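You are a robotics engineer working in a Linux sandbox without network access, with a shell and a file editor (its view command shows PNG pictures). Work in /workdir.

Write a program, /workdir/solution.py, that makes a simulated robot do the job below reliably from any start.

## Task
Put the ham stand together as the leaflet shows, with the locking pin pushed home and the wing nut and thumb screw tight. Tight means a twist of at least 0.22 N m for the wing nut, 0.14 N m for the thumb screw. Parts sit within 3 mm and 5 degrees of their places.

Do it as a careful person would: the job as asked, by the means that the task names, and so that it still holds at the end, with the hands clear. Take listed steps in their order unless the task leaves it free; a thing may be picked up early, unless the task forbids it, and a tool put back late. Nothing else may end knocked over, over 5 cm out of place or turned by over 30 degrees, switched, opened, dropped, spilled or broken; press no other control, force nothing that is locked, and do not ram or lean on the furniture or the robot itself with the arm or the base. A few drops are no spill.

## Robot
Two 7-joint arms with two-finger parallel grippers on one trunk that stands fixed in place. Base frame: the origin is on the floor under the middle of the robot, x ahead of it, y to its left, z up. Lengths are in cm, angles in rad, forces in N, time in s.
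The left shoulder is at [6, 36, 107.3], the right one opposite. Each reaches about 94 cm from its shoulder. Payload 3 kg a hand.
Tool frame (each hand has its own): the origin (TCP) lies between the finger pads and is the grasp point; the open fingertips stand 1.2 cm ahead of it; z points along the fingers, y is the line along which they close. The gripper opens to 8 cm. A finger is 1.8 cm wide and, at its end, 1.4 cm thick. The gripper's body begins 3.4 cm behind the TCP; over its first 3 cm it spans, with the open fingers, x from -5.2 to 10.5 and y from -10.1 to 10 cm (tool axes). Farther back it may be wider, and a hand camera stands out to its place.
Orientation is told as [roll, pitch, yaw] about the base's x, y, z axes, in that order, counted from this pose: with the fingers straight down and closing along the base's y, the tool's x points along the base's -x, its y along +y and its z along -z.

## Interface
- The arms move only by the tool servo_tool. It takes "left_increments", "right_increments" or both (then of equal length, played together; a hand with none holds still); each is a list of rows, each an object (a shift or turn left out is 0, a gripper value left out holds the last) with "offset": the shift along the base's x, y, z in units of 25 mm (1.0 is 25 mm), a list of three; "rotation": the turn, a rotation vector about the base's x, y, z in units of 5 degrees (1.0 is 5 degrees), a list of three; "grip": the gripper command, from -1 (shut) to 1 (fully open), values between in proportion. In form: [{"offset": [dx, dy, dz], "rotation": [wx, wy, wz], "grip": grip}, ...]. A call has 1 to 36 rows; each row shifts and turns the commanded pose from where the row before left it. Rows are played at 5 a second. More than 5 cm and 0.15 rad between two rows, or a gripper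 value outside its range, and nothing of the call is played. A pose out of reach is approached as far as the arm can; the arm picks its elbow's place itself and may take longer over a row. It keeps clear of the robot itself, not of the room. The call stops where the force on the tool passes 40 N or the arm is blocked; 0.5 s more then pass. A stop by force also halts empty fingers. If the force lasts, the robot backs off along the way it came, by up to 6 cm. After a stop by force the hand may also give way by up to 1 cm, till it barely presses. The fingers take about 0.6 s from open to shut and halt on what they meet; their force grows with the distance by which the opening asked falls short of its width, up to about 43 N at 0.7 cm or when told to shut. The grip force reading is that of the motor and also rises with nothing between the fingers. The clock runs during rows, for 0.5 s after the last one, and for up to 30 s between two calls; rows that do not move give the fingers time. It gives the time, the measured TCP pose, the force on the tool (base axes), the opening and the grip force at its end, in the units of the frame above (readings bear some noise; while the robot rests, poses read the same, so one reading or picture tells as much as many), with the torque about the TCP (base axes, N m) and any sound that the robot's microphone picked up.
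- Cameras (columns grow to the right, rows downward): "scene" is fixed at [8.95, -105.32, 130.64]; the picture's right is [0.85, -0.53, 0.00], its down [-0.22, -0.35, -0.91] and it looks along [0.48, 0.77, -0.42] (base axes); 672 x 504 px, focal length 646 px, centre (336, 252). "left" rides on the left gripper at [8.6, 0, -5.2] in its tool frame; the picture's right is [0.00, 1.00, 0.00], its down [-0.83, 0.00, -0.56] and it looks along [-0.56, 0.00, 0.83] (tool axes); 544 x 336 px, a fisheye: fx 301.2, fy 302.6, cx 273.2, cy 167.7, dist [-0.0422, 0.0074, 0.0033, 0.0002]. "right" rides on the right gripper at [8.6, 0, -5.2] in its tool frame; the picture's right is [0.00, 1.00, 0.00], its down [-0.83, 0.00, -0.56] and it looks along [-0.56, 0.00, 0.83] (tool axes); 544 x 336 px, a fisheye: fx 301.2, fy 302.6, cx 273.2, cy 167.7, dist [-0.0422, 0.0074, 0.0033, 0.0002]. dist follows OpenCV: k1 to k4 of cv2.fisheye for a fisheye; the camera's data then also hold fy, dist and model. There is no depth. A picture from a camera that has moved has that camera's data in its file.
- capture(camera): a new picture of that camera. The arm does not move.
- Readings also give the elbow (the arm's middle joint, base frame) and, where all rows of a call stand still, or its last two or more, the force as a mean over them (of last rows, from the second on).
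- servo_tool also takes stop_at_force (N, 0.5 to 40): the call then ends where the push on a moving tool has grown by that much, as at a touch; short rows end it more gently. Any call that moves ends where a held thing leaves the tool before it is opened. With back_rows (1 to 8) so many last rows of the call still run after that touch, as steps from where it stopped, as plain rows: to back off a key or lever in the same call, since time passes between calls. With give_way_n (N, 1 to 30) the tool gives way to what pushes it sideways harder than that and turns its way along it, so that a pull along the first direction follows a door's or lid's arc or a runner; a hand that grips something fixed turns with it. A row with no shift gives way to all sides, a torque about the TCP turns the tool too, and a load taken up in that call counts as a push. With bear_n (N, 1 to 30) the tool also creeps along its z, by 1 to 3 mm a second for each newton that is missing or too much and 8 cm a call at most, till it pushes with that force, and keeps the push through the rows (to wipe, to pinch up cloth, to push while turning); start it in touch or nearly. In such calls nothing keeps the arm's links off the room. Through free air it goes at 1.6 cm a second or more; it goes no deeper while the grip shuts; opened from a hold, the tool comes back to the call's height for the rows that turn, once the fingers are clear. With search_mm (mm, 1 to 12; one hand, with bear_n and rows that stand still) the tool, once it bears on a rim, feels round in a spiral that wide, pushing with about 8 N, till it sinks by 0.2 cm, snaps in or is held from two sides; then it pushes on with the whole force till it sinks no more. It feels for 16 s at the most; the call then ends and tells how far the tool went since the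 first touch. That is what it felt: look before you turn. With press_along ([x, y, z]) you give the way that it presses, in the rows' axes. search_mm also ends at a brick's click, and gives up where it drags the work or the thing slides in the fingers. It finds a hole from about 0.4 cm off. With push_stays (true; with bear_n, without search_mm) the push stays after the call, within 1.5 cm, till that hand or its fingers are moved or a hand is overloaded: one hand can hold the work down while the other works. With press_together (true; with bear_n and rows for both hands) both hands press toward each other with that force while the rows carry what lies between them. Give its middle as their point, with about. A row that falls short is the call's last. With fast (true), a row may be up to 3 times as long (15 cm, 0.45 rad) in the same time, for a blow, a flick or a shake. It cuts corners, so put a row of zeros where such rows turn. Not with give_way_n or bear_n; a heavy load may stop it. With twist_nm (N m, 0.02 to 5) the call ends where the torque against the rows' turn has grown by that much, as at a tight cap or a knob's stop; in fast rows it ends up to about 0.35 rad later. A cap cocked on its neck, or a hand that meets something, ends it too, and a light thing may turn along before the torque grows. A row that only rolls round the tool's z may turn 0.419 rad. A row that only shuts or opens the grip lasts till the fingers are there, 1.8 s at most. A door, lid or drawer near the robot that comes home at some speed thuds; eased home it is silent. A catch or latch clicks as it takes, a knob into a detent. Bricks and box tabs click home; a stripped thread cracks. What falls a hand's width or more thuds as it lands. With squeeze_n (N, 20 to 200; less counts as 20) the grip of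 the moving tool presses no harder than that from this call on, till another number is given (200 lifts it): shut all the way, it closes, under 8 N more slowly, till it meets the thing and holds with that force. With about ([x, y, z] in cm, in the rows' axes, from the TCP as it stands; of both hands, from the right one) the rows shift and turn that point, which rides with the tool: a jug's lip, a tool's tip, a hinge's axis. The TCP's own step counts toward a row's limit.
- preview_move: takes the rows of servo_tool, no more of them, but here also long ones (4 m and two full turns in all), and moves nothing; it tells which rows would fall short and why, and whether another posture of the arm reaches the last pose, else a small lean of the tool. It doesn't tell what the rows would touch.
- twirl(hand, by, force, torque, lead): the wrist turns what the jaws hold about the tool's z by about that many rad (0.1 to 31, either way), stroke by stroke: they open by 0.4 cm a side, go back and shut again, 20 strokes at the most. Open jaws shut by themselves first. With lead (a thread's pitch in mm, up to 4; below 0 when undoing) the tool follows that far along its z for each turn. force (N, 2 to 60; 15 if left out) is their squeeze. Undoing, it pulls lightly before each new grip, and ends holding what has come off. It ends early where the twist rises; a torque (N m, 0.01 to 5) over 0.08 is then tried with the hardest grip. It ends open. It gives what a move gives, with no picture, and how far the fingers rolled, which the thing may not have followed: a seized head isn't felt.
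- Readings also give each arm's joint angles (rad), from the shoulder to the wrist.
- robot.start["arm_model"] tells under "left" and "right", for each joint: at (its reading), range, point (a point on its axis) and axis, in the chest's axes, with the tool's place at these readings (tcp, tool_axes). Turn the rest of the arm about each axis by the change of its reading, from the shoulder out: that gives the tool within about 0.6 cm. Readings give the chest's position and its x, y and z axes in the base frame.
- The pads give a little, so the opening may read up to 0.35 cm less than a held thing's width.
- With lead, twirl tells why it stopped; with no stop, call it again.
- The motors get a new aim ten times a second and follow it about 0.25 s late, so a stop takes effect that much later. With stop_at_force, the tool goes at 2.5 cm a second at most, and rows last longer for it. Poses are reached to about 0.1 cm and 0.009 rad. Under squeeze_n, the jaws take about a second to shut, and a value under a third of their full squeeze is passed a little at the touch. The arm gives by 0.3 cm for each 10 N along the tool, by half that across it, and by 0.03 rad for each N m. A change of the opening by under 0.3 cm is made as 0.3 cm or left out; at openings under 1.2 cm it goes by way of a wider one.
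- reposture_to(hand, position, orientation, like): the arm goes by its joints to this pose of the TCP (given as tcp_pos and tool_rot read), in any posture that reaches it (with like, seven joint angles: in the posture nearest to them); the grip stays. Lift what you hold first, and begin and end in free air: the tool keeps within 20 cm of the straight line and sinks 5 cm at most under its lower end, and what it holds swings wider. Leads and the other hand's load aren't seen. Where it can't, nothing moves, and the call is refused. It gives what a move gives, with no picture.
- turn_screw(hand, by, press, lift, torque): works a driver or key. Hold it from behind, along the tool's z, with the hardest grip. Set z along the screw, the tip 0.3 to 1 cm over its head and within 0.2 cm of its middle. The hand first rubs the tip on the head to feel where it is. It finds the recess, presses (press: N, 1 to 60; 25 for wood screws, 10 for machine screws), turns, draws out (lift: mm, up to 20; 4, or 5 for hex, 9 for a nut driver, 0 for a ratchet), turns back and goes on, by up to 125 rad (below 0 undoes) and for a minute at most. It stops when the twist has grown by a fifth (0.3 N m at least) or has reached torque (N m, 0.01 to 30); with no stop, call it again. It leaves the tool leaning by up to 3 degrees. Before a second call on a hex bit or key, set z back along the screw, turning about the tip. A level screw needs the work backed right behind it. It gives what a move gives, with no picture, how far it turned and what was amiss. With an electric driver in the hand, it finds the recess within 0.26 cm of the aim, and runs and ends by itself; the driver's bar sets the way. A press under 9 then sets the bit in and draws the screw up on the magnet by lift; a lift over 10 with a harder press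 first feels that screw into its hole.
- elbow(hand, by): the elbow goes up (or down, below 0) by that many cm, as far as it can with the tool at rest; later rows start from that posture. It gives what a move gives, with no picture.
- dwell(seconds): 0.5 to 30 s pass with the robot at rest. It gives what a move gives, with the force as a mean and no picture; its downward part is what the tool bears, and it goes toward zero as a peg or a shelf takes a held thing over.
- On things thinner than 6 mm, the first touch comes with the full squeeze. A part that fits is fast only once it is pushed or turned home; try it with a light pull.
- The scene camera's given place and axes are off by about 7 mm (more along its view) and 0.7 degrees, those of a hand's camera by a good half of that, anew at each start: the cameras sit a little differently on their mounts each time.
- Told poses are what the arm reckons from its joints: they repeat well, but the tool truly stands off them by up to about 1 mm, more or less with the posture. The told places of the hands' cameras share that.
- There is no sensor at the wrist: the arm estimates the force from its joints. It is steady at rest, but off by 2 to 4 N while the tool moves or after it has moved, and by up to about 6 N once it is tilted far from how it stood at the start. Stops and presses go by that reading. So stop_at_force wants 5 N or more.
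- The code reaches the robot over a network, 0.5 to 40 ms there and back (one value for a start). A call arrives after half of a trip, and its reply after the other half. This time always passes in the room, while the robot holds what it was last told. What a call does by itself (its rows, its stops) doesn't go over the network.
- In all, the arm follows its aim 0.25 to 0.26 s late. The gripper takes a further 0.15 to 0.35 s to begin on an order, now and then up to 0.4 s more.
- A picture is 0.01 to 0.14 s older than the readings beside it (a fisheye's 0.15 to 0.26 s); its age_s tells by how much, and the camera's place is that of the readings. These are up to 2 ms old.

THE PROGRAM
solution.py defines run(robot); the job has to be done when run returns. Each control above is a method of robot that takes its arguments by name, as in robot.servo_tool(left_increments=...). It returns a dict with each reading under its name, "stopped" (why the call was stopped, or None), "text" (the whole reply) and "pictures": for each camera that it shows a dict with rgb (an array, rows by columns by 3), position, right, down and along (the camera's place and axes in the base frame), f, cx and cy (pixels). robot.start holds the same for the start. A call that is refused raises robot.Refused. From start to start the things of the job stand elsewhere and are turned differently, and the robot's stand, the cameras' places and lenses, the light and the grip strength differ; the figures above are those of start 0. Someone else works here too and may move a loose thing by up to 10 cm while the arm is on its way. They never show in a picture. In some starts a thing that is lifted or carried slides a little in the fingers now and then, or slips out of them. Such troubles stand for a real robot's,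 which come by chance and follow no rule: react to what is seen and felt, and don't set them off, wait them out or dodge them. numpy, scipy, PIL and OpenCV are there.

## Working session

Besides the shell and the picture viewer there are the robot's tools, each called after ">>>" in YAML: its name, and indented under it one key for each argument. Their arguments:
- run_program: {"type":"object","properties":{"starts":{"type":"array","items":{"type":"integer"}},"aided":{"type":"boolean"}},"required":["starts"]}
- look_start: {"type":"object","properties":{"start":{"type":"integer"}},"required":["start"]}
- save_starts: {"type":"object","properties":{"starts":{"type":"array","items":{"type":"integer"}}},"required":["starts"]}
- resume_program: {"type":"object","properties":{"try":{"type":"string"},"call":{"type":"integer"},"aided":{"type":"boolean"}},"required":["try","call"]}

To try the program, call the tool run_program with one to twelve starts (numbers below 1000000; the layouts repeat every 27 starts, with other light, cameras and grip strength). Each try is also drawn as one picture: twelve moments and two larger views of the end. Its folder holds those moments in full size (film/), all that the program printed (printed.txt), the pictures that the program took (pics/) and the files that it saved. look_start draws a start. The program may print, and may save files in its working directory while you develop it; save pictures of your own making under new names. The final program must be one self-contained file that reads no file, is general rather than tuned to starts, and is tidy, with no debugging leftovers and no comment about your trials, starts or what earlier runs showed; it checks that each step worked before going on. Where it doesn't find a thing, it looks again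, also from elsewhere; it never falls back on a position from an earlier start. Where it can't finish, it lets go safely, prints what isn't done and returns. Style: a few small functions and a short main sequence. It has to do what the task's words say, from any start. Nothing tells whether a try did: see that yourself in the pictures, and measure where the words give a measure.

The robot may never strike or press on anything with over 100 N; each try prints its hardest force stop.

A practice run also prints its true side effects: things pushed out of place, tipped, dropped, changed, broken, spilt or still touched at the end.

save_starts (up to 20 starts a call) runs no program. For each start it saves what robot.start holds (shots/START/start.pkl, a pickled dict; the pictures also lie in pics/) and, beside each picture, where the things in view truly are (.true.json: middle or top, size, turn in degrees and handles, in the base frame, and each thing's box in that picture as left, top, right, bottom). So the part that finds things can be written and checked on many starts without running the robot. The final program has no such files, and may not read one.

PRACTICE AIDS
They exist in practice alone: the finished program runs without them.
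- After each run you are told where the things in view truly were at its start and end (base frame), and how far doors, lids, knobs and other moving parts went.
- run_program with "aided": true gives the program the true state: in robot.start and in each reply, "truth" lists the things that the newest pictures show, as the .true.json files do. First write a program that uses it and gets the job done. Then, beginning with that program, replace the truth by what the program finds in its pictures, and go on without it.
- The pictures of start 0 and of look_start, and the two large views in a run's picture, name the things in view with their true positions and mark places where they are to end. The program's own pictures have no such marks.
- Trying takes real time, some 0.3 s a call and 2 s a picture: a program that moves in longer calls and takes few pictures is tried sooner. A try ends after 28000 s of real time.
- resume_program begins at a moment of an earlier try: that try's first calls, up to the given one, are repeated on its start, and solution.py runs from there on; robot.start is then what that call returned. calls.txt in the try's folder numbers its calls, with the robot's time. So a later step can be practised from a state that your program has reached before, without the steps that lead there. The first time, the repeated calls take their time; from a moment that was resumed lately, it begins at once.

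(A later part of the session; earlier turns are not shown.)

```bash
cd /workdir && cat src/a_geo.py src/b_parts.py
```

```text
"""Puts the ham stand together as its leaflet shows.  Lengths in cm; a pose is a 4 x 4 matrix."""
import collections
import contextlib
import functools
import itertools
import operator

import cv2
import numpy as np
from scipy.sparse.csgraph import dijkstra
from scipy.spatial import ConvexHull
from scipy.spatial.transform import Rotation

X, Y, Z = np.eye(3)
first_of = operator.itemgetter(0)


# ---------------------------------------------------------------- poses

def pose(at=(0, 0, 0), axes=None):
    out = np.eye(4)
    out[:3, 3] = at
    if axes is not None:
        out[:3, :3] = axes
    return out


def shift(x=0., y=0., z=0.):
    return pose((x, y, z))


def turn(axis, degrees):
    return pose(axes=Rotation.from_rotvec(unit(axis) * np.radians(degrees)).as_matrix())


@functools.cache
def turns(fold):
    """The turns about z after which a thing of so many folds looks alike."""
    return np.array([turn(Z, 360 * k / fold) for k in range(fold)])


def unit(v):
    return v / (np.linalg.norm(v, axis=-1, keepdims=True) + 1e-12)


def inv(p):
    return np.linalg.inv(p)


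def carry(p, points):
    """Points given in the frame of a pose, or of each of many poses, in the outer frame."""
    at = p[..., :3, 3]
    return np.asarray(points) @ np.swapaxes(p[..., :3, :3], -1, -2) + (at if p.ndim == 2 else at[..., None, :])


def nudge(p, step):
    """The pose shifted by step[:3] and turned about its own origin by the rotation vector step[3:]."""
    return pose(p[:3, 3] + step[:3], Rotation.from_rotvec(step[3:]).as_matrix() @ p[:3, :3])


def gap(a, b):
    """The step that nudges pose a into pose b."""
    return np.r_[b[:3, 3] - a[:3, 3], Rotation.from_matrix(b[:3, :3] @ a[:3, :3].T).as_rotvec()]


def apart(a, b):
    """Distance in cm and angle in degrees between two poses."""
    step = gap(a, b)
    return np.linalg.norm(step[:3]), np.degrees(np.linalg.norm(step[3:]))


def heading(p):
    return np.degrees(np.arctan2(p[1, 0], p[0, 0]))


def flat(p, height):
    """The pose made level, at a height."""
    return shift(*p[:2, 3], height) @ turn(Z, heading(p))


# ---------------------------------------------------------------- shapes

def box(x0, x1, y0, y1, z0, z1):
    return np.array(list(itertools.product((x0, x1), (y0, y1), (z0, z1))), float)


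def lathe(*profile, at=np.eye(4), n=24):
    """A round body about z from (radius, height) pairs."""
    a = (np.arange(n) + .5) * 2 * np.pi / n
    return carry(at, np.vstack([np.c_[r * np.cos(a), r * np.sin(a), np.full(n, h)] for r, h in profile]))


def prism(axis, lo, hi, *outline):
    """An outline in the other two axes, drawn out along one axis."""
    return np.array([np.insert(np.array(p, float), axis, w) for p in outline for w in (lo, hi)])


def skin(corners, step):
    """Points spread over the surface of a convex body."""
    hull = ConvexHull(corners)
    points = [hull.points[hull.vertices]]
    for triangle in hull.points[hull.simplices]:
        n = int(np.ptp(triangle, axis=0).max() / step * 2) + 1
        points.append(np.array([(i, j, n - i - j) for i in range(n + 1) for j in range(n + 1 - i)]) @ triangle / n)
    points = np.vstack(points)
    return points[np.unique(np.floor(points / step), axis=0, return_index=True)[1]]


class Convex:
    def __init__(self, points):
        self.hull = ConvexHull(points)
        self.planes = self.hull.equations[np.unique(self.hull.equations.round(4) + 0., axis=0, return_index=True)[1]]

    def depth(self, points):
        """How far points lie outside (above 0) or inside."""
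        return (points @ self.planes[:, :3].T + self.planes[:, 3]).max(-1)

    def span(self, points, rays):
        """Where rays enter and leave."""
        out = points @ self.planes[:, :3].T + self.planes[:, 3]
        rate = rays @ self.planes[:, :3].T + 1e-9
        t = -out / rate
        return np.where(rate < 0, t, 0).max(1).clip(0), np.where(rate > 0, t, 1e9).min(1)

    def edges(self, step):
        """Rows of place, direction, the normals of both faces and the length that the row stands for."""
        hull = self.hull
        for face, (corners, others) in enumerate(zip(hull.simplices, hull.neighbors)):
            for k, other in enumerate(others):
                m, n = hull.equations[[face, other], :3]
                if face < other and m @ n < .9995:
                    a, b = hull.points[np.delete(corners, k)]
                    count = max(1, round(np.linalg.norm(b - a) / step))
                    for t in (np.arange(count) + .5) / count:
                        yield np.r_[a + t * (b - a), unit(b - a), m, n, np.linalg.norm(b - a) / count]


class Solid:
    """Convex bodies less convex hollows."""

    def __init__(self, bodies, hollows=()):
        self.bodies, self.hollows = [Convex(b) for b in bodies], [Convex(h) for h in hollows]
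        self.corners = np.vstack(bodies)
        self.low, self.high = self.corners.min(0), self.corners.max(0)
        self.middle = (self.low + self.high) / 2
        self.radius = np.linalg.norm(self.corners - self.middle, axis=1).max()

    def depth(self, points):
        depth = np.min([b.depth(points) for b in self.bodies], 0)
        return np.max([depth] + [-h.depth(points) for h in self.hollows], 0)

    def hides(self, points, eye):
        rays = unit(eye - points)
        start = points + .04 * rays
        hollows = [h.span(start, rays) for h in self.hollows]
        hidden = np.zeros(len(points), bool)
        for body in self.bodies:
            enter, leave = body.span(start, rays)
            for lo, hi in hollows * 2:
                enter = np.where((lo <= enter + .01) & (hi > enter), hi, enter)
            hidden |= (leave > enter + .02) & (enter < np.linalg.norm(eye - points, axis=1))
        return hidden


class Shape(Solid):
    """A solid with the edges that a camera can see of it."""
    fold = 1

    def __init__(self, bodies, hollows=(), step=.3):
        super().__init__(bodies, hollows)
        rows = np.array([row for c in self.bodies + self.hollows for row in c.edges(step)])
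        at, way, m = rows[:, :3], rows[:, 3:6], rows[:, 6:9]
        ring = [at + .015 * (np.cos(a) * m + np.sin(a) * np.cross(way, m)) for a in np.arange(.05, 6.3, np.pi / 18)]
        filled = np.mean([self.depth(p) < 0 for p in ring], 0)
        sharp = abs(filled - .5) > .07
        keep = (filled > .02) & (filled < .98) & (sharp | ((m * rows[:, 9:12]).sum(1) > .85))
        self.rows, self.sharp = rows[keep], sharp[keep]

    def outline(self, eye):
        """The edge rows seen from a place in the shape's own frame."""
        toward = eye - self.rows[:, :3]
        rim = ((toward * self.rows[:, 6:9]).sum(1) > 0) != ((toward * self.rows[:, 9:12]).sum(1) > 0)
        rows = self.rows[self.sharp | rim]
        return rows[~self.hides(rows[:, :3], eye)]



# ---------------------------------------------------------------- the hand

HAND = [np.vstack([box(-1.9, 1.9, -10.2, 10.2, -3.5, -3.4), box(-3.1, 3.1, -10.2, 10.2, -10, -7.5)]),
        box(-5.4, -3, -1.5, 1.5, -8.6, -4.8), box(7.3, 11, -1.5, 1.5, -8.4, -4.7),
        prism(1, -1.2, 1.2, (3, -10.3), (3, -8.3), (8, -6.3), (8, -8.3))]
FINGER = [box(-.9, .9, 0, 1.4, -.45, 1.25), prism(0, -1, 1, (.3, -.45), (1.4, -.45), (2.6, -2.2), (2.6, -3.4), (.8, -3.4))]
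HAND_SOLID, FINGER_SOLID = Solid(HAND), Solid(FINGER)
HAND_SKIN = np.vstack([skin(body, 1.2) for body in HAND])
FINGER_SKIN = np.vstack([skin(body, .5) for body in FINGER])


def fingers(width):
    return [turn(Z, side) @ shift(y=width / 2) for side in (0, 180)]


def hand_points(width):
    return np.vstack([HAND_SKIN] + [carry(finger, FINGER_SKIN) for finger in fingers(width)])


# ---------------------------------------------------------------- the parts

ROUND = 12
SLACK = .8


class Kind(Shape):
    """A part that goes home along its own -z by a stroke and looks alike after one of so many folds about z.

    A pinch is where the jaws can take it: a point, the line of closing, the width there and a cost;
    a low one may also be taken so far aside, with the pads' corners.  The fingers sink a little deeper into a shallow grasp.
    A rest is a turn after which it lies still on a level top; a small part may also lean in any way.
    The first so many rests are steady enough to put it down in.  A plain part shows nothing but its rim.
    """

    def __init__(self, bodies, hollows=(), fold=1, stroke=0., pinches=(), rests=((X, 0),), steady=1, step=.2, plain=False):
        super().__init__(bodies, hollows, step)
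        self.fold, self.stroke, self.steady = fold, stroke, steady
        self.sharp &= not plain
        self.skin = np.vstack([skin(body, .8) for body in bodies])
        self.grasps = [grasp for pinch in pinches for grasp in self.grasps_at(*pinch)]
        self.rests = self.leans = [self.lowered(*rest) for rest in rests]
        if self.radius < 4.8 and len(rests) > 1:
            self.leans = [self.lowered(X, tilt, spin) for tilt in range(0, 181, 20)
                          for spin in range(0, 360 // fold if tilt % 180 else 1, 30)]

    def grasps_at(self, at, across, width, cost, aside=0.):
        """Tool poses all round a pinch at which the hand stays clear of the rest of the part."""
        points, across = hand_points(width + SLACK), unit(np.array(across))
        places = [(aside, .95), (-aside, .95)] if aside else [(0, .4), (0, .7), (0, .95)][:3 - (0 < abs(across[1]) < .3)]
        for side, angle, (x, lead) in itertools.product((1, -1), range(0, 360, 15), places):
            ahead = turn(across, angle)[:3, :3] @ unit(np.cross(across, np.cross(across, Y if across[2] > .8 else Z)))
            tool = pose(at, np.c_[np.cross(side * across, ahead), side * across, ahead]) @ shift(x, 0, -lead)
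            held = carry(inv(tool), self.skin)
            if (self.fold % 2 or across[2] or side > 0) and min(self.depth(carry(tool, points)).min(), HAND_SOLID.depth(held).min()) > .1:
                back = max(3.5, 2.5 - held[abs(held[:, 0]) < 2.2, 2].min())
                yield Grasp(tool, width, back, cost + 2 * lead ** 2, .2 * (lead > .9 and self.radius < 3))

    def lowered(self, axis, tilt, spin=0):
        """The part spun about its z and then tilted, on a level top, with its middle over the origin."""
        at = turn(axis, tilt) @ turn(Z, spin)
        return shift(*-carry(at, self.middle)[:2], -carry(at, self.corners)[:, 2].min()) @ at

    def headings(self, rests, degrees):
        """The rests, turned in steps to every heading that looks different."""
        poses = []
        for rest in rests:
            arc = 360 / self.fold if abs(rest[2, 2]) > .99 else 360
            count = 1 if arc == 360 / ROUND else int(np.ceil(arc / degrees))
            poses += [turn(Z, yaw) @ rest for yaw in np.arange(count) * arc / count]
        return poses


Grasp = collections.namedtuple('Grasp', 'tool width back cost sink skew blind', defaults=(0, 0, 0))
RING = shift(3.05, 0, 3.72) @ turn(Y, 90)
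WING = np.array([(.7, .25), (1.6, .47), (1.96, 1.38), (1.84, 2.28), (1.33, 2.28), (.7, 1.24)])


def tray(x, y, r, z):
    """A flat rectangle with rounded corners."""
    return np.vstack([lathe((r, z), at=shift(a * (x - r), b * (y - r)), n=16) for a in (1, -1) for b in (1, -1)])


BLOCK = Kind([prism(0, -3, 3, (-1.18, 0), (1.41, 0), (1.41, 1.2), (-.38, 4.53), (-1.18, 4.53)), box(-2.48, 2.48, -.69, .69, -1.55, 0)],
             stroke=1.65, pinches=[((0, -.6, 3.7), X, 6, .3), ((0, -.4, 3), X, 6, 0), ((0, -.1, 1.8), X, 6, 0), ((0, .115, .5), Y, 2.6, 1.5)],
             rests=[(X, 0), (X, 90), (X, -118.2), (Y, 90), (Y, -90)], steady=5)
SPIKE = Kind([lathe((.54, 0), (.54, 1.6)), lathe((1.19, 1.6), (1.19, 2.8), (.5, 3.1)), lathe((.5, 3.1), (.15, 4.6))],
             fold=ROUND, stroke=1.6, pinches=[((0, 0, 2.55), Y, 2.36, 0)], rests=[(X, 0), (X, 68)], step=.15)
DISH = Kind([np.vstack([tray(5.48, 3.48, .75, 2), tray(5.35, 3.35, .65, 0)])], [np.vstack([tray(5.38, 3.38, .7, 2), tray(5.08, 3.05, .45, .12)])],
            fold=2, stroke=.5, pinches=[((0, 0, 1.3), Y, 7, 0), ((3, 0, 1.3), Y, 7, .5), ((-3, 0, 1.3), Y, 7, .5)], step=.3)
UPRIGHT = Kind([box(-2.5, 2.5, -1.5, 1.5, 0, 20), prism(1, -1.5, 1.5, (2.5, 14.07), (7.2, 18.67), (7.2, 20), (2.5, 20)),
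                lathe((.31, 20), (.31, 22.13), at=shift(-.6)), lathe((.2, 20), (.2, 20.95), at=shift(2))],
               [lathe((.52, -1.5), (.52, 1.5), at=shift(z=4.2) @ turn(X, 90))], stroke=6, step=.3,
               pinches=[((x, 0, z), Y, 3, 0) for x, z in ((1, 18.8), (-1, 18.8), (4, 18.8), (-1, 15), (-1, 11))]
               + [((0, 0, z), X, 5, 0) for z in (12.5, 9.5)] + [((0, 0, z), X, 5, 1) for z in (6, 2.5)],
               rests=[(X, 0), (X, 90), (X, -90), (Y, -90)], steady=3)
UPRIGHT.grasps += [Grasp(grasp.tool @ turn(X, skew), 3.1, grasp.back, grasp.cost + 5, 0, skew)
                   for grasp in UPRIGHT.grasps if grasp.tool[2, 2] < -.99 for skew in (-7, 7)]
PIN = Kind([lathe((.3, 0), (.435, .43), (.435, 5.47)), lathe((.8, 5.47), (.99, 6.3), (.99, 9.27), (.69, 9.7))],
           fold=ROUND, stroke=5.5, pinches=[((0, 0, 6.8), Y, 1.96, 0), ((0, 0, 8.7), Y, 1.96, 1)], rests=[(X, 90)], plain=True)
COLLAR = Kind([box(-4.75, 4.75, -1.5, 1.5, 0, .4), lathe((3.31, -1.1), (3.31, 1.1), at=RING, n=48), lathe((.96, 6.8), (.96, 7.9), at=shift(3.05))],
              [lathe((.455, 0), (.455, .4), at=shift(-2.95)), lathe((.35, 0), (.35, .4), at=shift(-.35)),
               lathe((3, -1.1), (3, 1.1), at=RING, n=48), lathe((.43, 6.3), (.43, 7.9), at=shift(3.05))],
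              stroke=2.13, pinches=[((3.05, 0, 6.7), X, 2.2, 0), ((3.05, 3.1, 3.72), X, 2.2, .5), ((3.05, -3.1, 3.72), X, 2.2, .5)],
              rests=[(X, 0), (X, 56.4), (X, -56.4), (Y, -132), (Y, 95)])
WASHER = Kind([lathe((1.225, 0), (1.225, .4))], [lathe((.45, 0), (.45, .4))],
              fold=ROUND, stroke=1.73, pinches=[((0, 0, .1), Y, 2.45, 0), ((0, 0, .4), Y, 2.45, 4)], step=.15)
NUT = Kind([lathe((.91, 0), (.755, 1.22))] + [prism(1, -.17, .17, *WING * (side, 1)) for side in (1, -1)], [lathe((.43, 0), (.43, 1.22))],
           fold=2, stroke=1.33, rests=[(X, 118.9), (X, 0), (X, 97, 13), (X, 97, -13)], steady=4, step=.12,
           pinches=[((0, 0, 1.6), X, 3.94, 0), ((0, 0, 1.35), X, 3.94, .1), ((0, 0, 1.38), X, 3.94, .5, .5),
                    ((0, 0, 1.4), (1, .2, 0), 3.92, 2), ((0, 0, 1.4), (1, -.2, 0), 3.92, 2),
                    ((0, -.47, .84), (0, .483, .875), 1.9, 2), ((0, 0, .8), Z, 1.62, 2), ((.35, 0, 1), Z, 1.85, 4)])
SCREW = Kind([lathe((.37, 0), (.37, 2.42)), lathe((.79, 2.42), (.79, 2.98)), lathe((1.49, 2.98), (1.49, 4.18))],
             fold=ROUND, stroke=2.4, pinches=[((0, 0, 3.55), Y, 2.9, 0), ((0, 0, 1.3), Y, .72, 5)], rests=[(X, 68.6), (X, 180), (X, 96)], steady=2, step=.15, plain=True)
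WASHER.leans = [WASHER.lowered(X, tilt) for tilt in (0, 35, 55, 75, 90)]
# Blind grasps cost more: the hand's camera sees the washer edge on, or the screw's knob hides the shank and the hole that is to take it.
WASHER.grasps = [grasp._replace(blind=3 * (abs(grasp.tool[2, :3] @ (.86, 0, -.52)) < .2)) for grasp in WASHER.grasps]
SCREW.grasps = [grasp._replace(blind=16 * (grasp.tool[2, :3] @ (.52, 0, .86) > -.5)) for grasp in SCREW.grasps]

BASE = Shape([box(-20, 20, -7.49, 7.49, 0, 2.8), box(-17.2, -9.8, -3.125, 3.125, 2.8, 7)],
             [box(-16.17, -10.83, -1.56, 1.56, 1, 7), box(-5.63, 5.63, -3.64, 3.64, 2.32, 2.8),
              lathe((.54, -3.125), (.54, 3.125), at=shift(-13.5, 0, 5.2) @ turn(X, 90)), lathe((.65, .8), (.65, 2.8), at=shift(12.5))]
             + [box(9.94, 15.06, y - .76, y + .76, 1.1, 2.8) for y in (-4.7, 4.7)], step=.5)
BOARD = Shape([box(-17.5, 17.5, -12.5, 12.5, 0, 1.4), box(-16.1, -8.7, 5.85, 11.15, 1.4, 3.4),
               box(13.35, 15.65, 1.85, 4.15, 1.4, 2.2), box(13.35, 15.65, -4.65, -2.35, 1.4, 2.6),
               box(9.7, 10.45, -9.85, -6.15, 1.4, 2.2), box(11.15, 11.9, -9.85, -6.15, 1.4, 2.2),
               box(3.55, 6.45, -9.95, -9.15, 1.4, 3.2), box(4.35, 5.65, -3.25, -2.35, 1.4, 3.2)],
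              [box(-14.98, -9.82, 6.92, 10.08, 1.4, 3.4)]
              + [box(x - 2.53, x + 2.53, 9.15, 10.65, .5, 1.4) for x in (4.5, 12.5)], step=.5)

# Where the board's holders keep their parts.
HOLDERS = {
    'first block': shift(12.5, 9.8, 2.1), 'second block': shift(4.5, 9.8, 2.1), 'spike': shift(14.5, 3, .6),
    'upright': shift(-12.4, 8.5, 1.35), 'pin': shift(5, -1.05, 3.2) @ turn(X, 90), 'washer': shift(10.8, -8, 2.2),
    'thumb screw': shift(14.5, -3.5, .4),
}

# Name: kind, the part that takes it, and its place in that part's frame; in the leaflet's order.
LEAFLET = {
    'first block': (BLOCK, 'base', shift(12.5, -4.7, 2.83)),
    'second block': (BLOCK, 'base', shift(12.5, 4.7, 2.83) @ turn(Z, 180)),
    'spike': (SPIKE, 'base', shift(12.5, 0, 1.2)),
    'dish': (DISH, 'base', shift(0, 0, 2.32)),
    'upright': (UPRIGHT, 'base', shift(-13.5, 0, 1)),
    'pin': (PIN, 'base', shift(-13.5, 2.33, 5.2) @ turn(X, 90)),
    'collar': (COLLAR, 'upright', shift(2.35, 0, 20)),
    'washer': (WASHER, 'upright', shift(-.6, 0, 20.4)),
    'wing nut': (NUT, 'upright', shift(-.6, 0, 20.8)),
    'thumb screw': (SCREW, 'collar', shift(3.05, 0, 5.5)),
}
```

```bash
cd /workdir && cat src/c_arm.py src/e_plan.py
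```

```text
# ---------------------------------------------------------------- the arms

MARGIN = 1.6
BACK = 4.


class Trouble(Exception):
    """A step did not work."""


class NoWay(Trouble):
    """An arm cannot get to a pose."""


class Thing:
    """A shape and where it is."""

    def __init__(self, name, shape, at):
        self.name, self.shape, self.pose = name, shape, at

    @property
    def middle(self):
        return carry(self.pose, self.shape.middle)

    def nudge(self, step):
        """Shifts it and turns it about its middle; an upright round part keeps its heading."""
        step = step * (1, 1, 1, 1, 1, self.shape.fold != ROUND or abs(self.pose[2, 2]) < .95)
        self.pose = nudge(self.pose @ shift(*self.shape.middle), step) @ shift(*-self.shape.middle)


def clearance(points, things, radii=0., far=3.):
    """For each set of points, or of balls, how far it stays from the things; no more than far is told."""
    flat, radii = points.reshape(-1, 3), np.broadcast_to(radii, points.shape[:-1]).ravel()
    least, low, high = np.full(len(flat), far), points.min(-2), points.max(-2)
    reach = far + radii.max()
    for thing in things:
        corners = carry(thing.pose, thing.shape.corners)
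        lo, hi = corners.min(0) - reach, corners.max(0) + reach
        near = np.flatnonzero(np.repeat(((high > lo) & (low < hi)).all(-1), points.shape[-2]))
        near = near[((flat[near] > lo) & (flat[near] < hi)).all(1)]
        if len(near):
            least[near] = np.minimum(least[near], thing.shape.depth(carry(inv(thing.pose), flat[near])) - radii[near])
    return least.reshape(points.shape[:-1]).min(-1)


def clearances(poses, points, things, far=3.):
    """The clearance of the same points at each of many poses."""
    return np.array([room for k in range(0, len(poses), 200) for room in clearance(carry(poses[k:k + 200], points), things, far=far)])


class Chain:
    """The kinematics of one arm, for many postures at once."""
    RADII = np.array([6.5, 5.5, 5.5, 6.5, 6.2, 6.5, 6.8, 6.8, 8.5])

    def __init__(self, start, side):
        model, chest = start['arm_model'][side], pose(start['chest position'], np.transpose(start['chest axes']))
        self.at, (self.low, self.high) = np.array(model['at']), np.transpose(model['range'])
        self.points, self.axes = carry(chest, model['point']), unit(np.array(model['axis']) @ chest[:3, :3].T)
        self.tool, self.mirror = read_pose(start, side), np.sign(self.axes[0, 2])
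        self.low, self.high = self.low + (.2, .1, 1.5, .55, .9, .9, .12), self.high - (.2, .1, 1.5, .15, .9, .15, .12)

    def forward(self, q):
        """The tool's poses, and a point and the axis of each joint."""
        frame, points, axes = np.tile(np.eye(4), (len(q), 1, 1)), [], []
        for point, axis, angle in zip(self.points, self.axes, (q - self.at).T[..., None, None]):
            points.append(carry(frame, point[None])[:, 0])
            axes.append(frame[:, :3, :3] @ axis)
            spin = np.zeros((4, 4))
            spin[:3] = np.c_[np.cross(np.eye(3), axis), np.cross(point, axis)]
            frame = frame @ (np.eye(4) + np.sin(angle) * spin + (1 - np.cos(angle)) * (spin @ spin))
        return frame @ self.tool, np.stack(points, 1), np.stack(axes, 1)

    def seed(self, tools):
        """Elbow-up postures that point the arm at the tools and roll the hand like them."""
        way = tools[:, :3, 3] - 20 * tools[:, :3, 2] - self.points[0]
        q = np.tile([0, .4, 0, 1.7, 0, 1.5, 0], (len(tools), 1))
        q[:, 0] = np.arctan2(way[:, 1], way[:, 0]) * self.mirror
        now, _, axes = self.forward(q)
        spin = tools[:, :3, :3] @ np.swapaxes(now[:, :3, :3], 1, 2)
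        sine = (axes[:, 6] * np.cross(np.swapaxes(now[:, :3, :3], 1, 2), np.swapaxes(tools[:, :3, :3], 1, 2)).sum(1)).sum(1)
        cosine = np.trace(spin, axis1=1, axis2=2) - (now[:, :3, 2] * tools[:, :3, 2]).sum(1)
        middle = (self.low[6] + self.high[6]) / 2
        q[:, 6] = (np.arctan2(sine, cosine) - middle + np.pi) % (2 * np.pi) + middle - np.pi
        return q

    def solve(self, tools, q=None, pull=.1, rounds=16):
        """Postures that come nearest to the tool poses, and the strain in each: infinite where it falls short."""
        q = self.seed(tools) if q is None else np.array(np.broadcast_to(q, (len(tools), 7)))
        for left in range(rounds, -1, -1):
            now, points, axes = self.forward(q)
            miss = np.c_[(tools - now)[:, :3, 3] / 30, np.cross(now[:, :3, :3], tools[:, :3, :3], axis=1).sum(2) / 2]
            if left:
                rates = np.concatenate([np.cross(axes, now[:, None, :3, 3] - points) / 30, axes], 2)
                ease = -pull * (left > 4) * q * (0, 0, 1, 0, .5, 0, 0)
                wanted = miss - (ease[:, None] @ rates)[:, 0]
                rates = rates * np.where((q <= self.low) | (q >= self.high), .1 if left % 4 else 1, 1)[..., None]
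                step = ease + (rates @ np.linalg.solve(np.swapaxes(rates, 1, 2) @ rates + .003 * np.eye(6), wanted[..., None]))[..., 0]
                q = (q + step / np.maximum(1, abs(step).max(1, keepdims=True) / .4)).clip(self.low, self.high)
        room = np.minimum(q - self.low, self.high - q)
        strain = ((1 - room / .4).clip(0) ** 2).sum(1) + .3 * (q[:, 2] ** 2 + q[:, 4] ** 2)
        facing = (now[:, :3, :3] * tools[:, :3, :3]).sum((1, 2)) > 2
        return q, np.where((np.linalg.norm(miss, axis=1) < .003) & facing, strain, np.inf)

    def balls(self, q):
        """Where the balls lie that enclose the wrist and the forearm."""
        tool, points, axes = self.forward(q)
        forearm = [points[:, 5] + self.mirror * (inward * axes[:, 5] - back * axes[:, 4])
                   for back, inward in ((0, 0), (0, 7.5), (9, 6.5), (19, 2), (28, 0))]
        return np.stack([tool[:, :3, 3] - back * tool[:, :3, 2] for back in (14, 19, 25)] + forearm + [points[:, 3]], 1)


def read_pose(reply, side):
    return pose(reply[side + '_tcp_pos'], Rotation.from_euler('xyz', reply[side + '_tool_rot']).as_matrix()) @ turn(Y, 180)


def row_for(a, b):
    step = gap(a, b)
    return dict(offset=list(step[:3] / 2.5), rotation=list(np.degrees(step[3:]) / 5))


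def jaws(width):
    return dict(grip=float(np.clip(width / 4 - 1, -1, 1)))


class Arm:
    """One arm: its latest readings, what it holds, and its moves."""

    def __init__(self, robot, side):
        self.robot, self.side, self.chain = robot, side, Chain(robot.start, side)
        self.aim = self.held = self.hold = self.leg = None
        self.shunned = []
        self.note(robot.start)
        lens = robot.start['pictures'][side]
        self.mount = inv(self.tool) @ pose(lens['position'], Rotation.from_matrix(np.c_[lens['right'], lens['down'], lens['along']]).as_matrix())

    def note(self, reply):
        side = self.side
        self.tool, self.width = read_pose(reply, side), reply[side + '_grip_width']
        self.joints = np.array(reply[side + '_joint angles'])
        self.swung = abs(self.joints[2])
        if self.swung > np.pi / 2:      # the same posture, told with the upper arm not rolled over
            self.joints[:3] = self.joints[:3] * (1, -1, 1) - np.pi * np.sign(self.joints[:3]) * (1, 0, 1)
        if self.held:
            self.held.pose = self.tool @ self.hold
            if self.width < self.leg.grasp.width - .55:
                name, self.held = self.held.name, None
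                raise Trouble('the %s has slipped out' % name)
        return reply

    def play(self, rows, **options):
        return self.note(self.robot.servo_tool(**{self.side + '_increments': rows}, **options))

    def follow(self, poses, **options):
        """Takes the tool through poses that lie a row apart.  Tells why it was stopped, if it was."""
        for first in range(0, len(poses), 36):
            piece = list(poses[first:first + 36])
            rows = [row_for(a, b) for a, b in zip([self.tool if first == 0 else poses[first - 1]] + piece, piece)]
            stopped = self.play(rows, **options)['stopped']
            if stopped:
                return stopped

    def move(self, to, step=2., **options):
        """A straight move."""
        return self.follow(between([self.tool, to], step), **options)

    def settle(self, to):
        """Goes to a pose near by as exactly as the joints' steps allow."""
        for _ in range(5):
            self.move(to, step=.4)
            if apart(self.tool, to)[0] < .045:
                break

    def bear(self, way, newtons, rows=8, **options):
        """Creeps on till the hand pushes with a force."""
        return self.play([{}] * rows, bear_n=newtons, press_along=list(way), **options)

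    def twist(self, count):
        """The torque about the upright, as a mean of some readings at rest."""
        return np.mean([self.robot.dwell(seconds=.5)[self.side + '_wrist_torque'][2] for _ in range(count)])

    def roll(self, degrees, before=(), after=(), **options):
        """Turns the tool clockwise about the upright."""
        count = int(abs(degrees) / 8) + 1
        return self.play([*before, *[row_for(np.eye(4), turn(Z, -degrees / count))] * count, *after], **options)['stopped']

    def wrist_room(self):
        """How many degrees the tool can still roll about its own z: back and on."""
        return sorted(np.degrees(self.chain.mirror * (limit[6] - self.joints[6])) for limit in (self.chain.low, self.chain.high))

    def grip(self, width, **options):
        """Sets the jaws; should the fingertips jam on something, a little higher up."""
        for _ in range(3):
            if not self.play([jaws(width), {}], **options)['stopped']:
                return
            self.move(shift(z=.2) @ self.tool)

    def body(self, tool=None):
        """This arm as a thing in the other one's way: as it stands, or as it would at a tool pose, with some margin."""
        tool, q, margin = (self.tool, self.joints[None], 0) if tool is None else (tool, self.chain.solve(tool[None])[0], 1)
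        balls = carry(inv(tool), self.chain.balls(q)[0])
        cube = lathe((.5, -1), (1.05, -.45), (1.05, .45), (.5, 1), n=8)
        bodies = HAND + [carry(finger, body) for finger in fingers(self.width) for body in FINGER]
        return Thing(self.side + ' arm', Solid(bodies + [at + r * cube for at, r in zip(balls, self.chain.RADII + margin)]), tool)

    def room(self, q, things, tools=None, width=None):
        """The clearance of the arm, and of what it holds, in each of these postures."""
        points = hand_points(self.width if width is None else width)
        if self.held:
            points = np.vstack([points, carry(self.hold, self.held.shape.skin)])
        tools = self.chain.forward(q)[0] if tools is None else tools
        return np.minimum(clearances(tools, points, things), clearance(self.chain.balls(q), things, self.chain.RADII))

    def route(self, to, end, things):
        """The shortest clear chain of straight joint moves to a posture, by way of postures round both ends and high between them."""
        scattered = np.random.default_rng(0).normal((-.5, 0, 1), 1, (60, 3)) * np.linspace(1.5, 9, 60)[:, None]
        offsets = np.vstack([np.outer((3, 6, 10, 15, 22, 30), Z), scattered])
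        middle = (self.joints + end) / 2
        high = shift(-8, 0, 20) @ self.chain.forward(middle[None])[0][0]
        nodes = np.vstack([self.chain.solve(np.array([shift(*offset) @ at for offset in offsets[::k]]), q)[0]
                           for at, q, k in ((self.tool, self.joints, 1), (to, end, 1), (high, middle, 3))])
        nodes = np.vstack([self.joints, end, nodes[self.room(nodes, things) > MARGIN]])
        rooms = self.room(nodes, things)
        rooms[:2] -= .1 + abs(rooms[:2]) / 2
        lengths = np.linalg.norm((nodes[:, None] - nodes) * (1, 1, .7, .7, .4, .4, .2), axis=2) + .1
        if self.held:       # should it slip, it must not fall far nor off the table
            x, _, z = self.chain.forward(nodes)[0][:, :3, 3].T
            risk = (z - z[:2].min()).clip(0) / 8 + (x[:2].min() + 2 - x).clip(0) / 2
            lengths *= 1 + risk[:, None] + risk

        @functools.cache
        def clear(a, b):
            way = abs(nodes[b] - nodes[a]).max()
            share = np.linspace(0, 1, int(way / .03) + 3)
            needed = np.minimum(np.minimum(rooms[a] + 3 * way * share, rooms[b] + 3 * way * (1 - share)), MARGIN - .1)
            q = nodes[a] + share[:, None] * (nodes[b] - nodes[a])
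            return all((self.room(q[k::3], things) >= needed[k::3]).all() for k in (1, 0, 2))

        for _ in range(600):
            before, path = dijkstra(lengths, indices=0, return_predecessors=True)[1], [1]
            if before[1] < 0:
                break
            while path[0]:
                path.insert(0, before[path[0]])
            edges = sorted(zip(path, path[1:]), key=lambda edge: rooms[list(edge)].min())
            blocked = next((edge for edge in edges if not clear(*edge)), None)
            if not blocked:
                return nodes[path]
            lengths[blocked] = 0
            lengths[:, [node for node in blocked if node > 1]] *= 1.1
        raise NoWay('the %s arm finds no free way' % self.side)

    def travel(self, to, things):
        """Goes to a pose round whatever is in the way."""
        for _ in range(3):
            (end,), (strain,) = self.chain.solve(to[None], self.chain.solve((to @ shift(z=BACK))[None])[0], pull=0)
            if np.isinf(strain):
                raise NoWay('the %s arm cannot reach' % self.side)
            corners, poses = self.route(to, end, things), [self.tool]
            for a, b in zip(corners, corners[1:]):
                tools = self.chain.forward(np.linspace(a, b, 30))[0]
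                errors = np.linspace(gap(tools[0], poses[-1]), gap(tools[-1], to) * (b == end).all(), 30)
                poses += between([nudge(*pair) for pair in zip(tools, errors)], 3.)
            stopped = self.follow(poses[1:])
            if stopped:
                raise Trouble(stopped)
            distance, angle = apart(self.tool, to)
            if distance < .4 and angle < 2:
                return
        raise NoWay('the %s arm falls short' % self.side)


def between(poses, step):
    """Poses along a path, at most step cm and 7 degrees apart and closer at its ends; the first is left out."""
    steps = np.array([gap(a, b) for a, b in zip(poses, poses[1:])])
    along = np.r_[0, np.cumsum(np.maximum(np.linalg.norm(steps[:, :3], axis=1) / step, np.linalg.norm(steps[:, 3:], axis=1) / .12) + 1e-6)]
    for count in itertools.count(max(1, int(along[-1]))):
        pace = np.minimum(np.minimum(np.arange(count) + 1, count - np.arange(count)) * .6 / step, 1)
        if pace.sum() >= along[-1]:
            break
    places = np.interp(np.cumsum(pace) / pace.sum() * along[-1], along, np.arange(len(poses)))
    return [nudge(poses[k], steps[k] * (place - k)) for place in places for k in [min(int(place), len(steps) - 1)]]


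# ---------------------------------------------------------------- planning

Stop = collections.namedtuple('Stop', 'pose way cost fold final', defaults=(0, None, False))
Leg = collections.namedtuple('Leg', 'cost arm grasp source target')
NO_LEG = Leg(np.inf, None, None, None, None)
LIFT = 3.5 * Z


def tool_costs(arm, tools, widths, way, things, backs=BACK):
    """The cost of bringing the open hand to each pose from so far behind, and of drawing it away along the way."""
    widths, behind = np.broadcast_to(widths, len(tools)), tools.copy()
    behind[:, :3, 3] -= np.reshape(backs, (-1, 1)) * tools[:, :3, 2]
    costs, least, tight = np.full(len(tools), np.inf), np.ones(len(tools)), np.zeros(len(tools))
    good = np.flatnonzero(tools[:, 2, 2] < .1)
    good = good[clearances(tools[good], np.vstack(HAND), things, .5) > .08]
    q = np.zeros((len(tools), 7))
    if len(good):
        q[good], costs[good] = arm.chain.solve(tools[good])
    for moved in (tools, behind, shift(*way) @ tools, tools @ shift(z=-BACK / 3), shift(*.4 * unit(way)) @ tools):
        for width in set(widths[np.isfinite(costs)]):
            good = np.flatnonzero(np.isfinite(costs) & (widths == width))
            there, strain = arm.chain.solve(moved[good], q[good], pull=0, rounds=4)
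            room = np.minimum(clearances(moved[good], hand_points(width + SLACK), things, .6),
                              clearance(arm.chain.balls(there), things, arm.chain.RADII, far=.6))
            least[good] = np.minimum(least[good], room + .4 * (moved is tools))
            tight[good] = np.maximum(tight[good], .1 - room)
            costs[good] = np.where(room > -.08, np.maximum(costs[good], strain), np.inf)
    good = np.flatnonzero(np.isfinite(costs))
    costs[good] += 3 * (clearances(shift(z=5) @ behind[good], HAND_SKIN, things, 1.) < 1)
    for tool in arm.shunned:
        costs += 8 * np.exp(-((tools - tool) ** 2 * (4, 4, 4, .05)).sum((1, 2)))
    return costs + 1.5 * (1 + tools[:, 2, 2]) + 8 * (1 - least / .6).clip(0) ** 2 + 100 * tight


def visit(arm, kind, stop, grasps, things):
    """What it costs an arm to hold a part at a stop by each grasp, in its camera's sight, and the best of the like poses of the part."""
    likes = stop.pose @ turns(stop.fold or kind.fold)
    tools = (likes @ np.array([grasp.tool for grasp in grasps])[:, None]).reshape(-1, 4, 4)
    widths, backs = np.repeat([(grasp.width, grasp.back + .5) for grasp in grasps], len(likes), axis=0).T
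    costs = tool_costs(arm, tools, widths, stop.way, things, backs)
    good, sight = np.isfinite(costs), np.linspace(arm.mount[:3, 3], (3, 0, -1.8), 8)
    for width in set(widths[good]):
        these = good & (widths == width)
        shut = clearances(tools[these], hand_points(width - .15)[len(HAND_SKIN):], [thing for thing in things if thing.shape is not kind], .1)
        costs[these] += np.where(shut < -.08, np.inf, 0)
    costs[good] += 3 * (clearances(shift(*stop.way) @ tools[good], sight, things, .7) < .7)
    costs = costs.reshape(-1, len(likes))
    return costs.min(1) + [grasp.cost + grasp.blind * stop.final for grasp in grasps], likes[costs.argmin(1)]


def righted(grasp):
    """A skew grasp as it is once the jaws have squared the part up."""
    return grasp._replace(tool=grasp.tool @ turn(X, -grasp.skew), skew=0) if grasp.skew else grasp


def plan(arms, kind, source, target, waysides, things, hands):
    """The first carry of the cheapest chain found that takes a part by wayside stops to a target, where one of the hands holds it."""
    tables = collections.defaultdict(lambda: np.full(len(kind.grasps), np.nan))

    def costs(arm, stop, which):
        table = tables[arm, id(stop)]
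        new = which[np.isnan(table[which])]
        if len(new):
            table[new] = visit(arm, kind, stop, [kind.grasps[k] if stop is source else righted(kind.grasps[k]) for k in new], things)[0]
        return table[which]

    def carry_by(arm, a, b):
        which = np.arange(len(kind.grasps))
        which = which[np.isfinite(costs(arm, b if b is target else a, which))]
        if not len(which):
            return NO_LEG
        total = costs(arm, a, which) + costs(arm, b, which) + b.cost
        return Leg(total.min(), arm, kind.grasps[which[total.argmin()]], a, b)

    def leg(a, b):
        return min((carry_by(arm, a, b) for arm in (hands if b is target else arms)), key=lambda option: option.cost)

    first = leg(source, target)
    best, ahead, behind = first.cost, [], []
    for count, stop in enumerate(waysides):
        if best < 6 + count / 6:
            break
        ahead.append(leg(source, stop))
        behind.append(leg(stop, target))
        if ahead[-1].cost + behind[-1].cost < best:
            best, first = ahead[-1].cost + behind[-1].cost, ahead[-1]
    if best < np.inf:
        return first
    ahead, behind = (sorted((a for a in legs if a.cost < np.inf), key=lambda a: a.cost) for legs in (ahead, behind))
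    for a, b in sorted(itertools.product(ahead, behind), key=lambda pair: pair[0].cost + pair[1].cost):
        if leg(a.target, b.source).cost < np.inf:
            return a
    return NO_LEG


def waysides(kind, tops, things):
    """Free places on level tops where a part can be put down for a new grasp; the handiest first."""
    stops = []
    for top, spots in tops:
        for spot, rest in itertools.product(spots, kind.headings(kind.rests[:kind.steady], 30)):
            at = top.pose @ shift(*spot) @ rest
            points = carry(at, kind.skin)
            feet = carry(inv(top.pose), points[points[:, 2] < points[:, 2].min() + .1]) - spot
            borne = feet[top.shape.depth(feet + spot - .2 * Z) < 0]
            steady = len(borne) == len(feet) or len(borne) > 2 and (borne.min(0)[:2] < -1.2).all() and (borne.max(0)[:2] > 1.2).all()
            if steady and clearance(points[None] + .7 * Z, things)[0] > .6:
                stops.append(Stop(at, LIFT, 2 + np.hypot(at[0, 3] - 55, at[1, 3]) / 20))
    return sorted(stops, key=lambda stop: stop.cost)
```

```bash
cd /workdir && cat src/f_bench.py
```

```text
# ---------------------------------------------------------------- the bench

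TABLE = 80.
DOWN = turn(Y, 180)


def on_top(cm=.3, degrees=3.):
    return spread((cm, cm, .03), (.1, .1, degrees))


def in_place(thing):
    """The spread of something that should have stayed where it was seen."""
    return spread((.1, .1, .04), .4) if thing.name in LEAFLET else on_top(.1, .4)


def in_hand(arm, loose=1.):
    small = loose * (arm.held.shape.radius < 3)
    return spread((.15 * loose, .03, .1 * loose), (.5 + 3 * small, 3 * (loose + small), 1 + small), arm.tool)


class Bench:
    """The two arms and all that is known to stand before them."""

    def __init__(self, robot):
        self.arms = [Arm(robot, side) for side in ('left', 'right')]
        self.things, self.known, self.done, self.missing = {}, {}, [], []
        self.rounds, self.first, self.slides = itertools.count(), None, 0

    def to_do(self):
        return [name for name in LEAFLET if name not in self.done]

    def other(self, arm):
        return self.arms[arm is self.arms[0]]

    def fences(self, part=None):
        """The table, and the room to keep out of: behind and beside the work, and where a missing part may be."""
        board, base = self.first or (self.things['board'].pose, self.things['base'].pose)
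        back, end = 14.7, carry(inv(board), base[:3, 3])[0] + 23.4 + 8 * abs(board[:3, 1] @ base[:3, 0])
        if part:
            back = max(back, carry(inv(board) @ part.pose, part.shape.corners)[:, 1].max() + 1.5)
        bodies = [box(-80, 120, -45, 80, -30, 0), box(-60, 100, 40, 80, 0, 50), box(-60, -25, -12, 80, 0, 21),
                  prism(0, -60, 100, (back, 0), (back, 3.8), (back + 1.7, 5.4), (80, 5.4), (80, 0)),
                  prism(0, end, 120, (-14, 0), (0, 26.7), (80, 26.7), (80, 0))]
        if self.missing:
            bodies.append(box(-24, 22, -16, 20, 0, 1.4 + max(LEAFLET[name][0].high[2] for name in self.missing)))
        return [Thing('fence', Solid([body]), board) for body in bodies]

    def obstacles(self, arm=None, part=None):
        """All that is in an arm's way, but for the part it works on."""
        things = [thing for thing in (self.known | self.things).values() if thing is not part and not (arm and thing is arm.held)]
        return things + self.fences(part or arm and arm.aim) + ([self.other(arm).body()] if arm else [])

    def travel(self, arm, to):
        arm.travel(to, self.obstacles(arm))

    def approach(self, arm, to, **options):
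        """A straight move to a pose near by, if the arm has room there."""
        if arm.room(arm.chain.solve(to[None], arm.joints, pull=0)[0], self.obstacles(arm), to[None])[0] < -.4:
            raise Trouble('the %s arm has no room' % arm.side)
        arm.move(to, **options)

    def park(self, arm):
        """Takes an arm out of the way, and there brings its elbow back up if it has swung out."""
        rest = shift(36, -52 * arm.chain.mirror, 116) @ DOWN
        if apart(arm.tool, rest)[0] > 2:
            self.travel(arm, rest)
        if arm.swung > .6 and not arm.held:
            with contextlib.suppress(arm.robot.Refused):
                like = arm.chain.solve(rest[None])[0][0]
                arm.note(arm.robot.reposture_to(hand=arm.side, position=list(rest[:3, 3]), orientation=[0, 0, 0], like=list(like)))

    def park_both(self):
        """Parks the arms as far as they find a way, first the one that has come farther across."""
        for arm in 2 * sorted(self.arms, key=lambda arm: -arm.chain.mirror * arm.tool[1, 3]):
            with contextlib.suppress(Trouble, KeyError):
                self.park(arm)

    def measure(self, loose, views, least=UNSEEN + .02):
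        """Fits things to pictures and tells how well each agrees; one that scores too little keeps its pose."""
        others, poses = list(self.things.values()), [thing.pose for thing in loose]
        for thing in loose:
            rough_fit(thing, loose[thing], views, others)
        scores = fit(loose, views, others)
        for thing, score, before in zip(loose, scores, poses):
            thing.pose = thing.pose if score >= least else before
            for part in others:
                if part.name in self.done and thing.name in ('base', LEAFLET[part.name][1]):
                    part.pose = thing.pose @ inv(before) @ part.pose
        for arm in self.arms:
            if arm.held in loose:
                arm.hold = inv(arm.tool) @ arm.held.pose
        return scores

    def look(self, arm, point, distance, unlike=(), side=Z):
        """Takes a picture of a point from a free place on one side of it, unlike the places of some earlier pictures."""
        if not self.other(arm).held:
            self.park(self.other(arm))
        turns = [turn(Z, yaw) @ turn(Y, -pitch) @ DOWN for yaw in range(0, 360, 20) for pitch in (-30, -15, 0, 15, 30)]
        aims = np.array([(0, -.1, 1), (0, -.12, 1.2), (0, -.14, 1.4), (-.5, -.14, 1.4), (.5, -.14, 1.4)]) * distance
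        tools = np.array([shift(*point - carry(at @ arm.mount, aim)) @ at for at in turns for aim in aims])
        eyes, things = (tools @ arm.mount)[:, :3, 3], self.obstacles(arm)
        q, costs = arm.chain.solve(tools)
        costs += .3 * abs(q - arm.joints).sum(1) + 3 * (np.linalg.norm(side) - unit(eyes - point) @ side)
        costs += np.tile(np.linalg.norm(aims, axis=1) + abs(aims[:, 0]), len(turns)) * 4 / distance
        for view in unlike:
            costs += 2 * np.exp(-(np.array([apart(view.tool, at)[1] for at in tools]) / 50) ** 2)
            costs += 2 * np.exp(-(np.linalg.norm(eyes - view.camera[:3, 3], axis=1) / (.4 * distance)) ** 2)
        good = np.flatnonzero(np.isfinite(costs))
        room = arm.room(q[good], things, tools[good]) if len(good) else good
        costs[good] += np.where(room > MARGIN, 10 * (2.5 - room).clip(0), np.inf)
        costs[clearance(np.linspace(point + 4 * unit(eyes - point), eyes, 30, axis=1), [*self.things.values(), things[-1]]) < .5] = np.inf
        for k in np.argsort(costs)[:np.isfinite(costs).sum()][:20:5]:
            with contextlib.suppress(NoWay):
                arm.travel(tools[k], things)
                return View(arm)
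        raise NoWay('the %s arm finds no place to look from' % arm.side)

    def check(self, arm, thing, loose):
        """Refits a thing from where an arm stands; if it is too faint from there, from farther off.  The dark screw may stay faint."""
        here, least = arm.tool, UNSEEN - .1 * (thing.shape is SCREW)
        if self.measure({thing: loose}, [View(arm)])[0] < least:
            if self.measure({thing: loose}, self.looks(thing.middle, (16 + thing.shape.radius,) * 2, arm))[0] < least + .02:
                raise Trouble('the %s is not where it was' % thing.name)
            self.travel(arm, here)

    def looks(self, point, distances, arm=None):
        """Pictures of a point from different sides."""
        views = []
        for distance in distances:
            views.append(self.look(arm or self.arms[int(point[1] < 0)], point, distance, views))
        return views


def place_of(bench, part):
    _, receiver, place = LEAFLET[part.name]
    return bench.things[receiver].pose @ place


def like_place(bench, part):
    """The place of a round part on its receiver, turned as the part is."""
    return LEAFLET[part.name][2] @ turn(Z, heading(inv(place_of(bench, part)) @ part.pose))


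def offset(bench, part):
    """How far a part is out of its place along its way in and across it, and by how many degrees it is turned."""
    off, kind = inv(place_of(bench, part)) @ part.pose, part.shape
    if kind.fold == ROUND or kind is NUT:
        off = off @ turn(Z, -heading(off))
    return off[2, 3], np.hypot(*off[:2, 3]), min(apart(off, like)[1] for like in turns(kind.fold))


def seated(bench, part, out=0.):
    """Whether a part is in its place, or no farther than so much from it on its way in."""
    height, aside, angle = offset(bench, part)
    height += (part.shape is DISH) * np.radians(angle) * 4
    return -.45 < height < .25 + out and aside < .25 + out / 10 and angle < 4 + np.degrees(.1 / part.shape.radius) + 4 * out


# ---------------------------------------------------------------- finding things

def grid(centre, reach, step):
    """Spots on the table round a point."""
    spots = np.mgrid[-reach:reach:step, -reach:reach:step, :1].reshape(3, -1).T + (step / 2, step / 2, 0)
    return spots[np.linalg.norm(spots, axis=1) < reach] + (*centre[:2], TABLE)


def resting_spots(bench, centre, reach, step):
    """Where a part may rest near a point and within reach: on the table, the board or the base, or on the crockery behind them."""
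    spots, tops = grid(centre, reach, step), [bench.things['board'], bench.things['base']]
    spots = spots[np.min([np.linalg.norm((spots - arm.chain.points[0])[:, :2], axis=1) for arm in bench.arms], 0) < 94]
    bodies = [(top.pose, body.hull) for top in tops for body in top.shape.bodies]
    outside = np.array([np.maximum(local - hull.max_bound, hull.min_bound - local)[:, :2].max(1)
                        for at, hull in bodies for local in [carry(inv(at), spots)]])
    back = carry(inv(tops[0].pose), spots)[:, 1]
    levels = [(0, (outside.min(0) > -1.5) & (back > -16.5)), (3.7, back > 18)]
    levels += [(hull.max_bound[2], out < (1.5 if hull.min_bound[2] == 0 else .5)) for (_, hull), out in zip(bodies, outside)]
    return np.vstack([spots[where] + height * Z for height, where in levels])


def guesses(bench, thing, poses, spots, step, views):
    """Poses of a thing that the pictures speak for, each after its score; the best comes first."""
    others, found = [other for other in bench.things.values() if other is not thing], []
    for view in views:
        view.discount(others)
    for thing.pose in search(thing.shape, poses, spots, step, views, 6):
        score, = bench.measure({thing: spread(.7 * step, np.degrees(step / thing.shape.radius))}, views, 0)
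        if clearance(carry(thing.pose, thing.shape.corners)[None], others)[0] > -.5:
            found.append((score, thing.pose))
    for view in views:
        view.discount([])
    return sorted(found, key=first_of, reverse=True)


def calibrate(bench, views):
    """Fits the cameras' mounts along with all that has been found."""
    loose = {thing: spread(.1, 1) if thing.name in LEAFLET else on_top(.5, 2) for thing in bench.things.values()}
    return fit(loose, views, list(loose), (14, 10, 7, 5, 3, 2, 1.5, 1.5)[4 * (len(loose) > 2):], calibrate=True)


def find_tops(bench, old):
    """Finds the board and the base, first from afar, and tells the pictures that it took."""
    table = Thing('table', Solid([box(48, 150, -100, 100, 0, TABLE + 24)]), np.eye(4))
    aside = 3 * np.sin(2 * next(bench.rounds))
    for arm in bench.arms:
        arm.travel(shift(44, aside - 24 * arm.chain.mirror, TABLE + 40) @ DOWN, [table, bench.other(arm).body(), *old.values()])
    views, found = [View(arm) for arm in bench.arms], {}
    for name, shape, yaws in (('board', BOARD, range(-135, -44, 3)), ('base', BASE, range(0, 360, 3))):
        top = Thing(name, shape, None)
        best = guesses(bench, top, [turn(Z, yaw) for yaw in yaws], grid((70, 0), 42, 1.2), 1.2, views)
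        if not best or best[0][0] < FAINT:
            raise Trouble('the %s is not in sight' % name)
        top.pose = flat(best[0][1], TABLE)
        found[name] = top
    bench.things.update(found)
    for name, (kind, receiver, place) in LEAFLET.items():
        if name in bench.done:
            spin = heading(inv(old[receiver].pose) @ old[name].pose) * (kind is NUT)
            bench.things[name] = Thing(name, kind, bench.things[receiver].pose @ place @ turn(Z, spin))
    for arm, top in zip(bench.arms, found.values()):
        views += bench.looks(top.middle, (27,) * 4, arm)
    if bench.done:
        bench.measure({found['base']: on_top(1, 2)}, views)
    if calibrate(bench, views)[:2].min() < SEEN:
        raise Trouble('the board and the base are not clear in the pictures')
    bench.first = bench.first or [top.pose for top in found.values()]
    return views


def confirm(bench, part, poses, views):
    """Whether the pictures show a part in one of some likely poses."""
    for part.pose in poses:
        if bench.measure({part: spread((.15, .15, .05), 1.5)}, views)[0] > SEEN + .04:
            return True
    return False


def scrutinize(bench, part, at, step):
    """Looks closely where a part may be: the best score, which counts for less among the crockery, its pose and the pictures."""
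    kind, part.pose = part.shape, at
    try:
        views = bench.looks(part.middle, (12 + 1.5 * kind.radius,) * 3)
    except Trouble:
        return 0, at, []
    spots = resting_spots(bench, part.middle, max(2.4, 1.1 * kind.radius), step)
    found = [(bench.measure({part: spread(step, np.degrees(step / kind.radius))}, views, 0)[0], part.pose)]
    found += guesses(bench, part, kind.headings(kind.leans, min(20, np.degrees(step / kind.radius))), spots, step, views)
    score, at = max(found, key=first_of)
    return score - .08 * (carry(inv(bench.first[0]) @ at, kind.middle)[1] > 18), at, views


def locate(bench, part, views, last):
    """Finds a part where it was last, or near there, or else anywhere in some pictures; tells those that it took of it."""
    kind, step = part.shape, min(1.2, part.shape.radius / 4.5)
    tried = [scrutinize(bench, part, at, .8 * step) for at in last]
    areas = [(close, carry(at, kind.middle), 12, 3) for at, (_, _, close) in zip(last, tried)]
    for pictures, centre, reach, most in areas + [(views, carry(bench.things['board'].pose, (10, 4, 0)), 38 + 20 * len(last), 7)]:
        spots, found = resting_spots(bench, centre, reach, step), []
        for rest in kind.rests:
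            if pictures and all(guess[0] < SURE for guess in tried + found):
                found += guesses(bench, part, kind.headings([rest], np.degrees(step / kind.radius)), spots, step, pictures)
        for _, at in sorted(found, key=first_of, reverse=True):
            if len(tried) < most and all(score < SURE and np.linalg.norm(carry(at - other, kind.middle)) > 1.2 for score, other, _ in tried):
                tried.append(scrutinize(bench, part, at, .8 * step))
    score, at, close = max(tried, key=first_of, default=(0, None, None))
    if score < (SEEN + .02 if kind.radius < 3 else SURE - .02):
        part.pose = next(iter(last), None)
        raise Trouble('the %s is not in sight' % part.name)
    part.pose = at
    return close


def review(bench, views):
    """Looks closely at the newest part of the stand, and strikes off one that is no longer in its place, unless a later one locks it there."""
    newest = bench.things[bench.done[-1] if bench.done else 'base']
    views = views + bench.looks(newest.middle, (17, 17), bench.arms[1])
    scores = dict(zip(bench.things, calibrate(bench, views)))
    for name in list(bench.done):
        locked = name in ('upright', 'collar', 'washer') and max(bench.done, key=list(LEAFLET).index) != name
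        if not locked and (scores[name] < FAINT or not seated(bench, bench.things[name])):
            bench.done.remove(name)
            raise Trouble('the %s is out of its place' % name)


def take_stock(bench, doubted):
    """Finds everything anew; a doubted part is not expected where it was."""
    old, bench.things = bench.known | bench.things, {}
    bench.known, bench.missing = old, sorted(bench.to_do(), key=lambda name: -LEAFLET[name][0].high[2])
    views = find_tops(bench, old)
    board = bench.things['board'].pose
    for name in list(bench.missing):
        part, likely = Thing(name, LEAFLET[name][0], None), [board @ HOLDERS[name]] if name in HOLDERS else []
        if name in old and name != doubted:
            likely += [old[name].pose, board @ inv(old['board'].pose) @ old[name].pose]
        if confirm(bench, part, likely, views[2:]):
            bench.things[name] = part
            bench.missing.remove(name)
    while bench.missing:
        part = Thing(bench.missing[0], LEAFLET[bench.missing[0]][0], None)
        views += locate(bench, part, views[:10], [old[part.name].pose] if part.name in old else [])
        bench.things[bench.missing.pop(0)] = part
    review(bench, views)
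```

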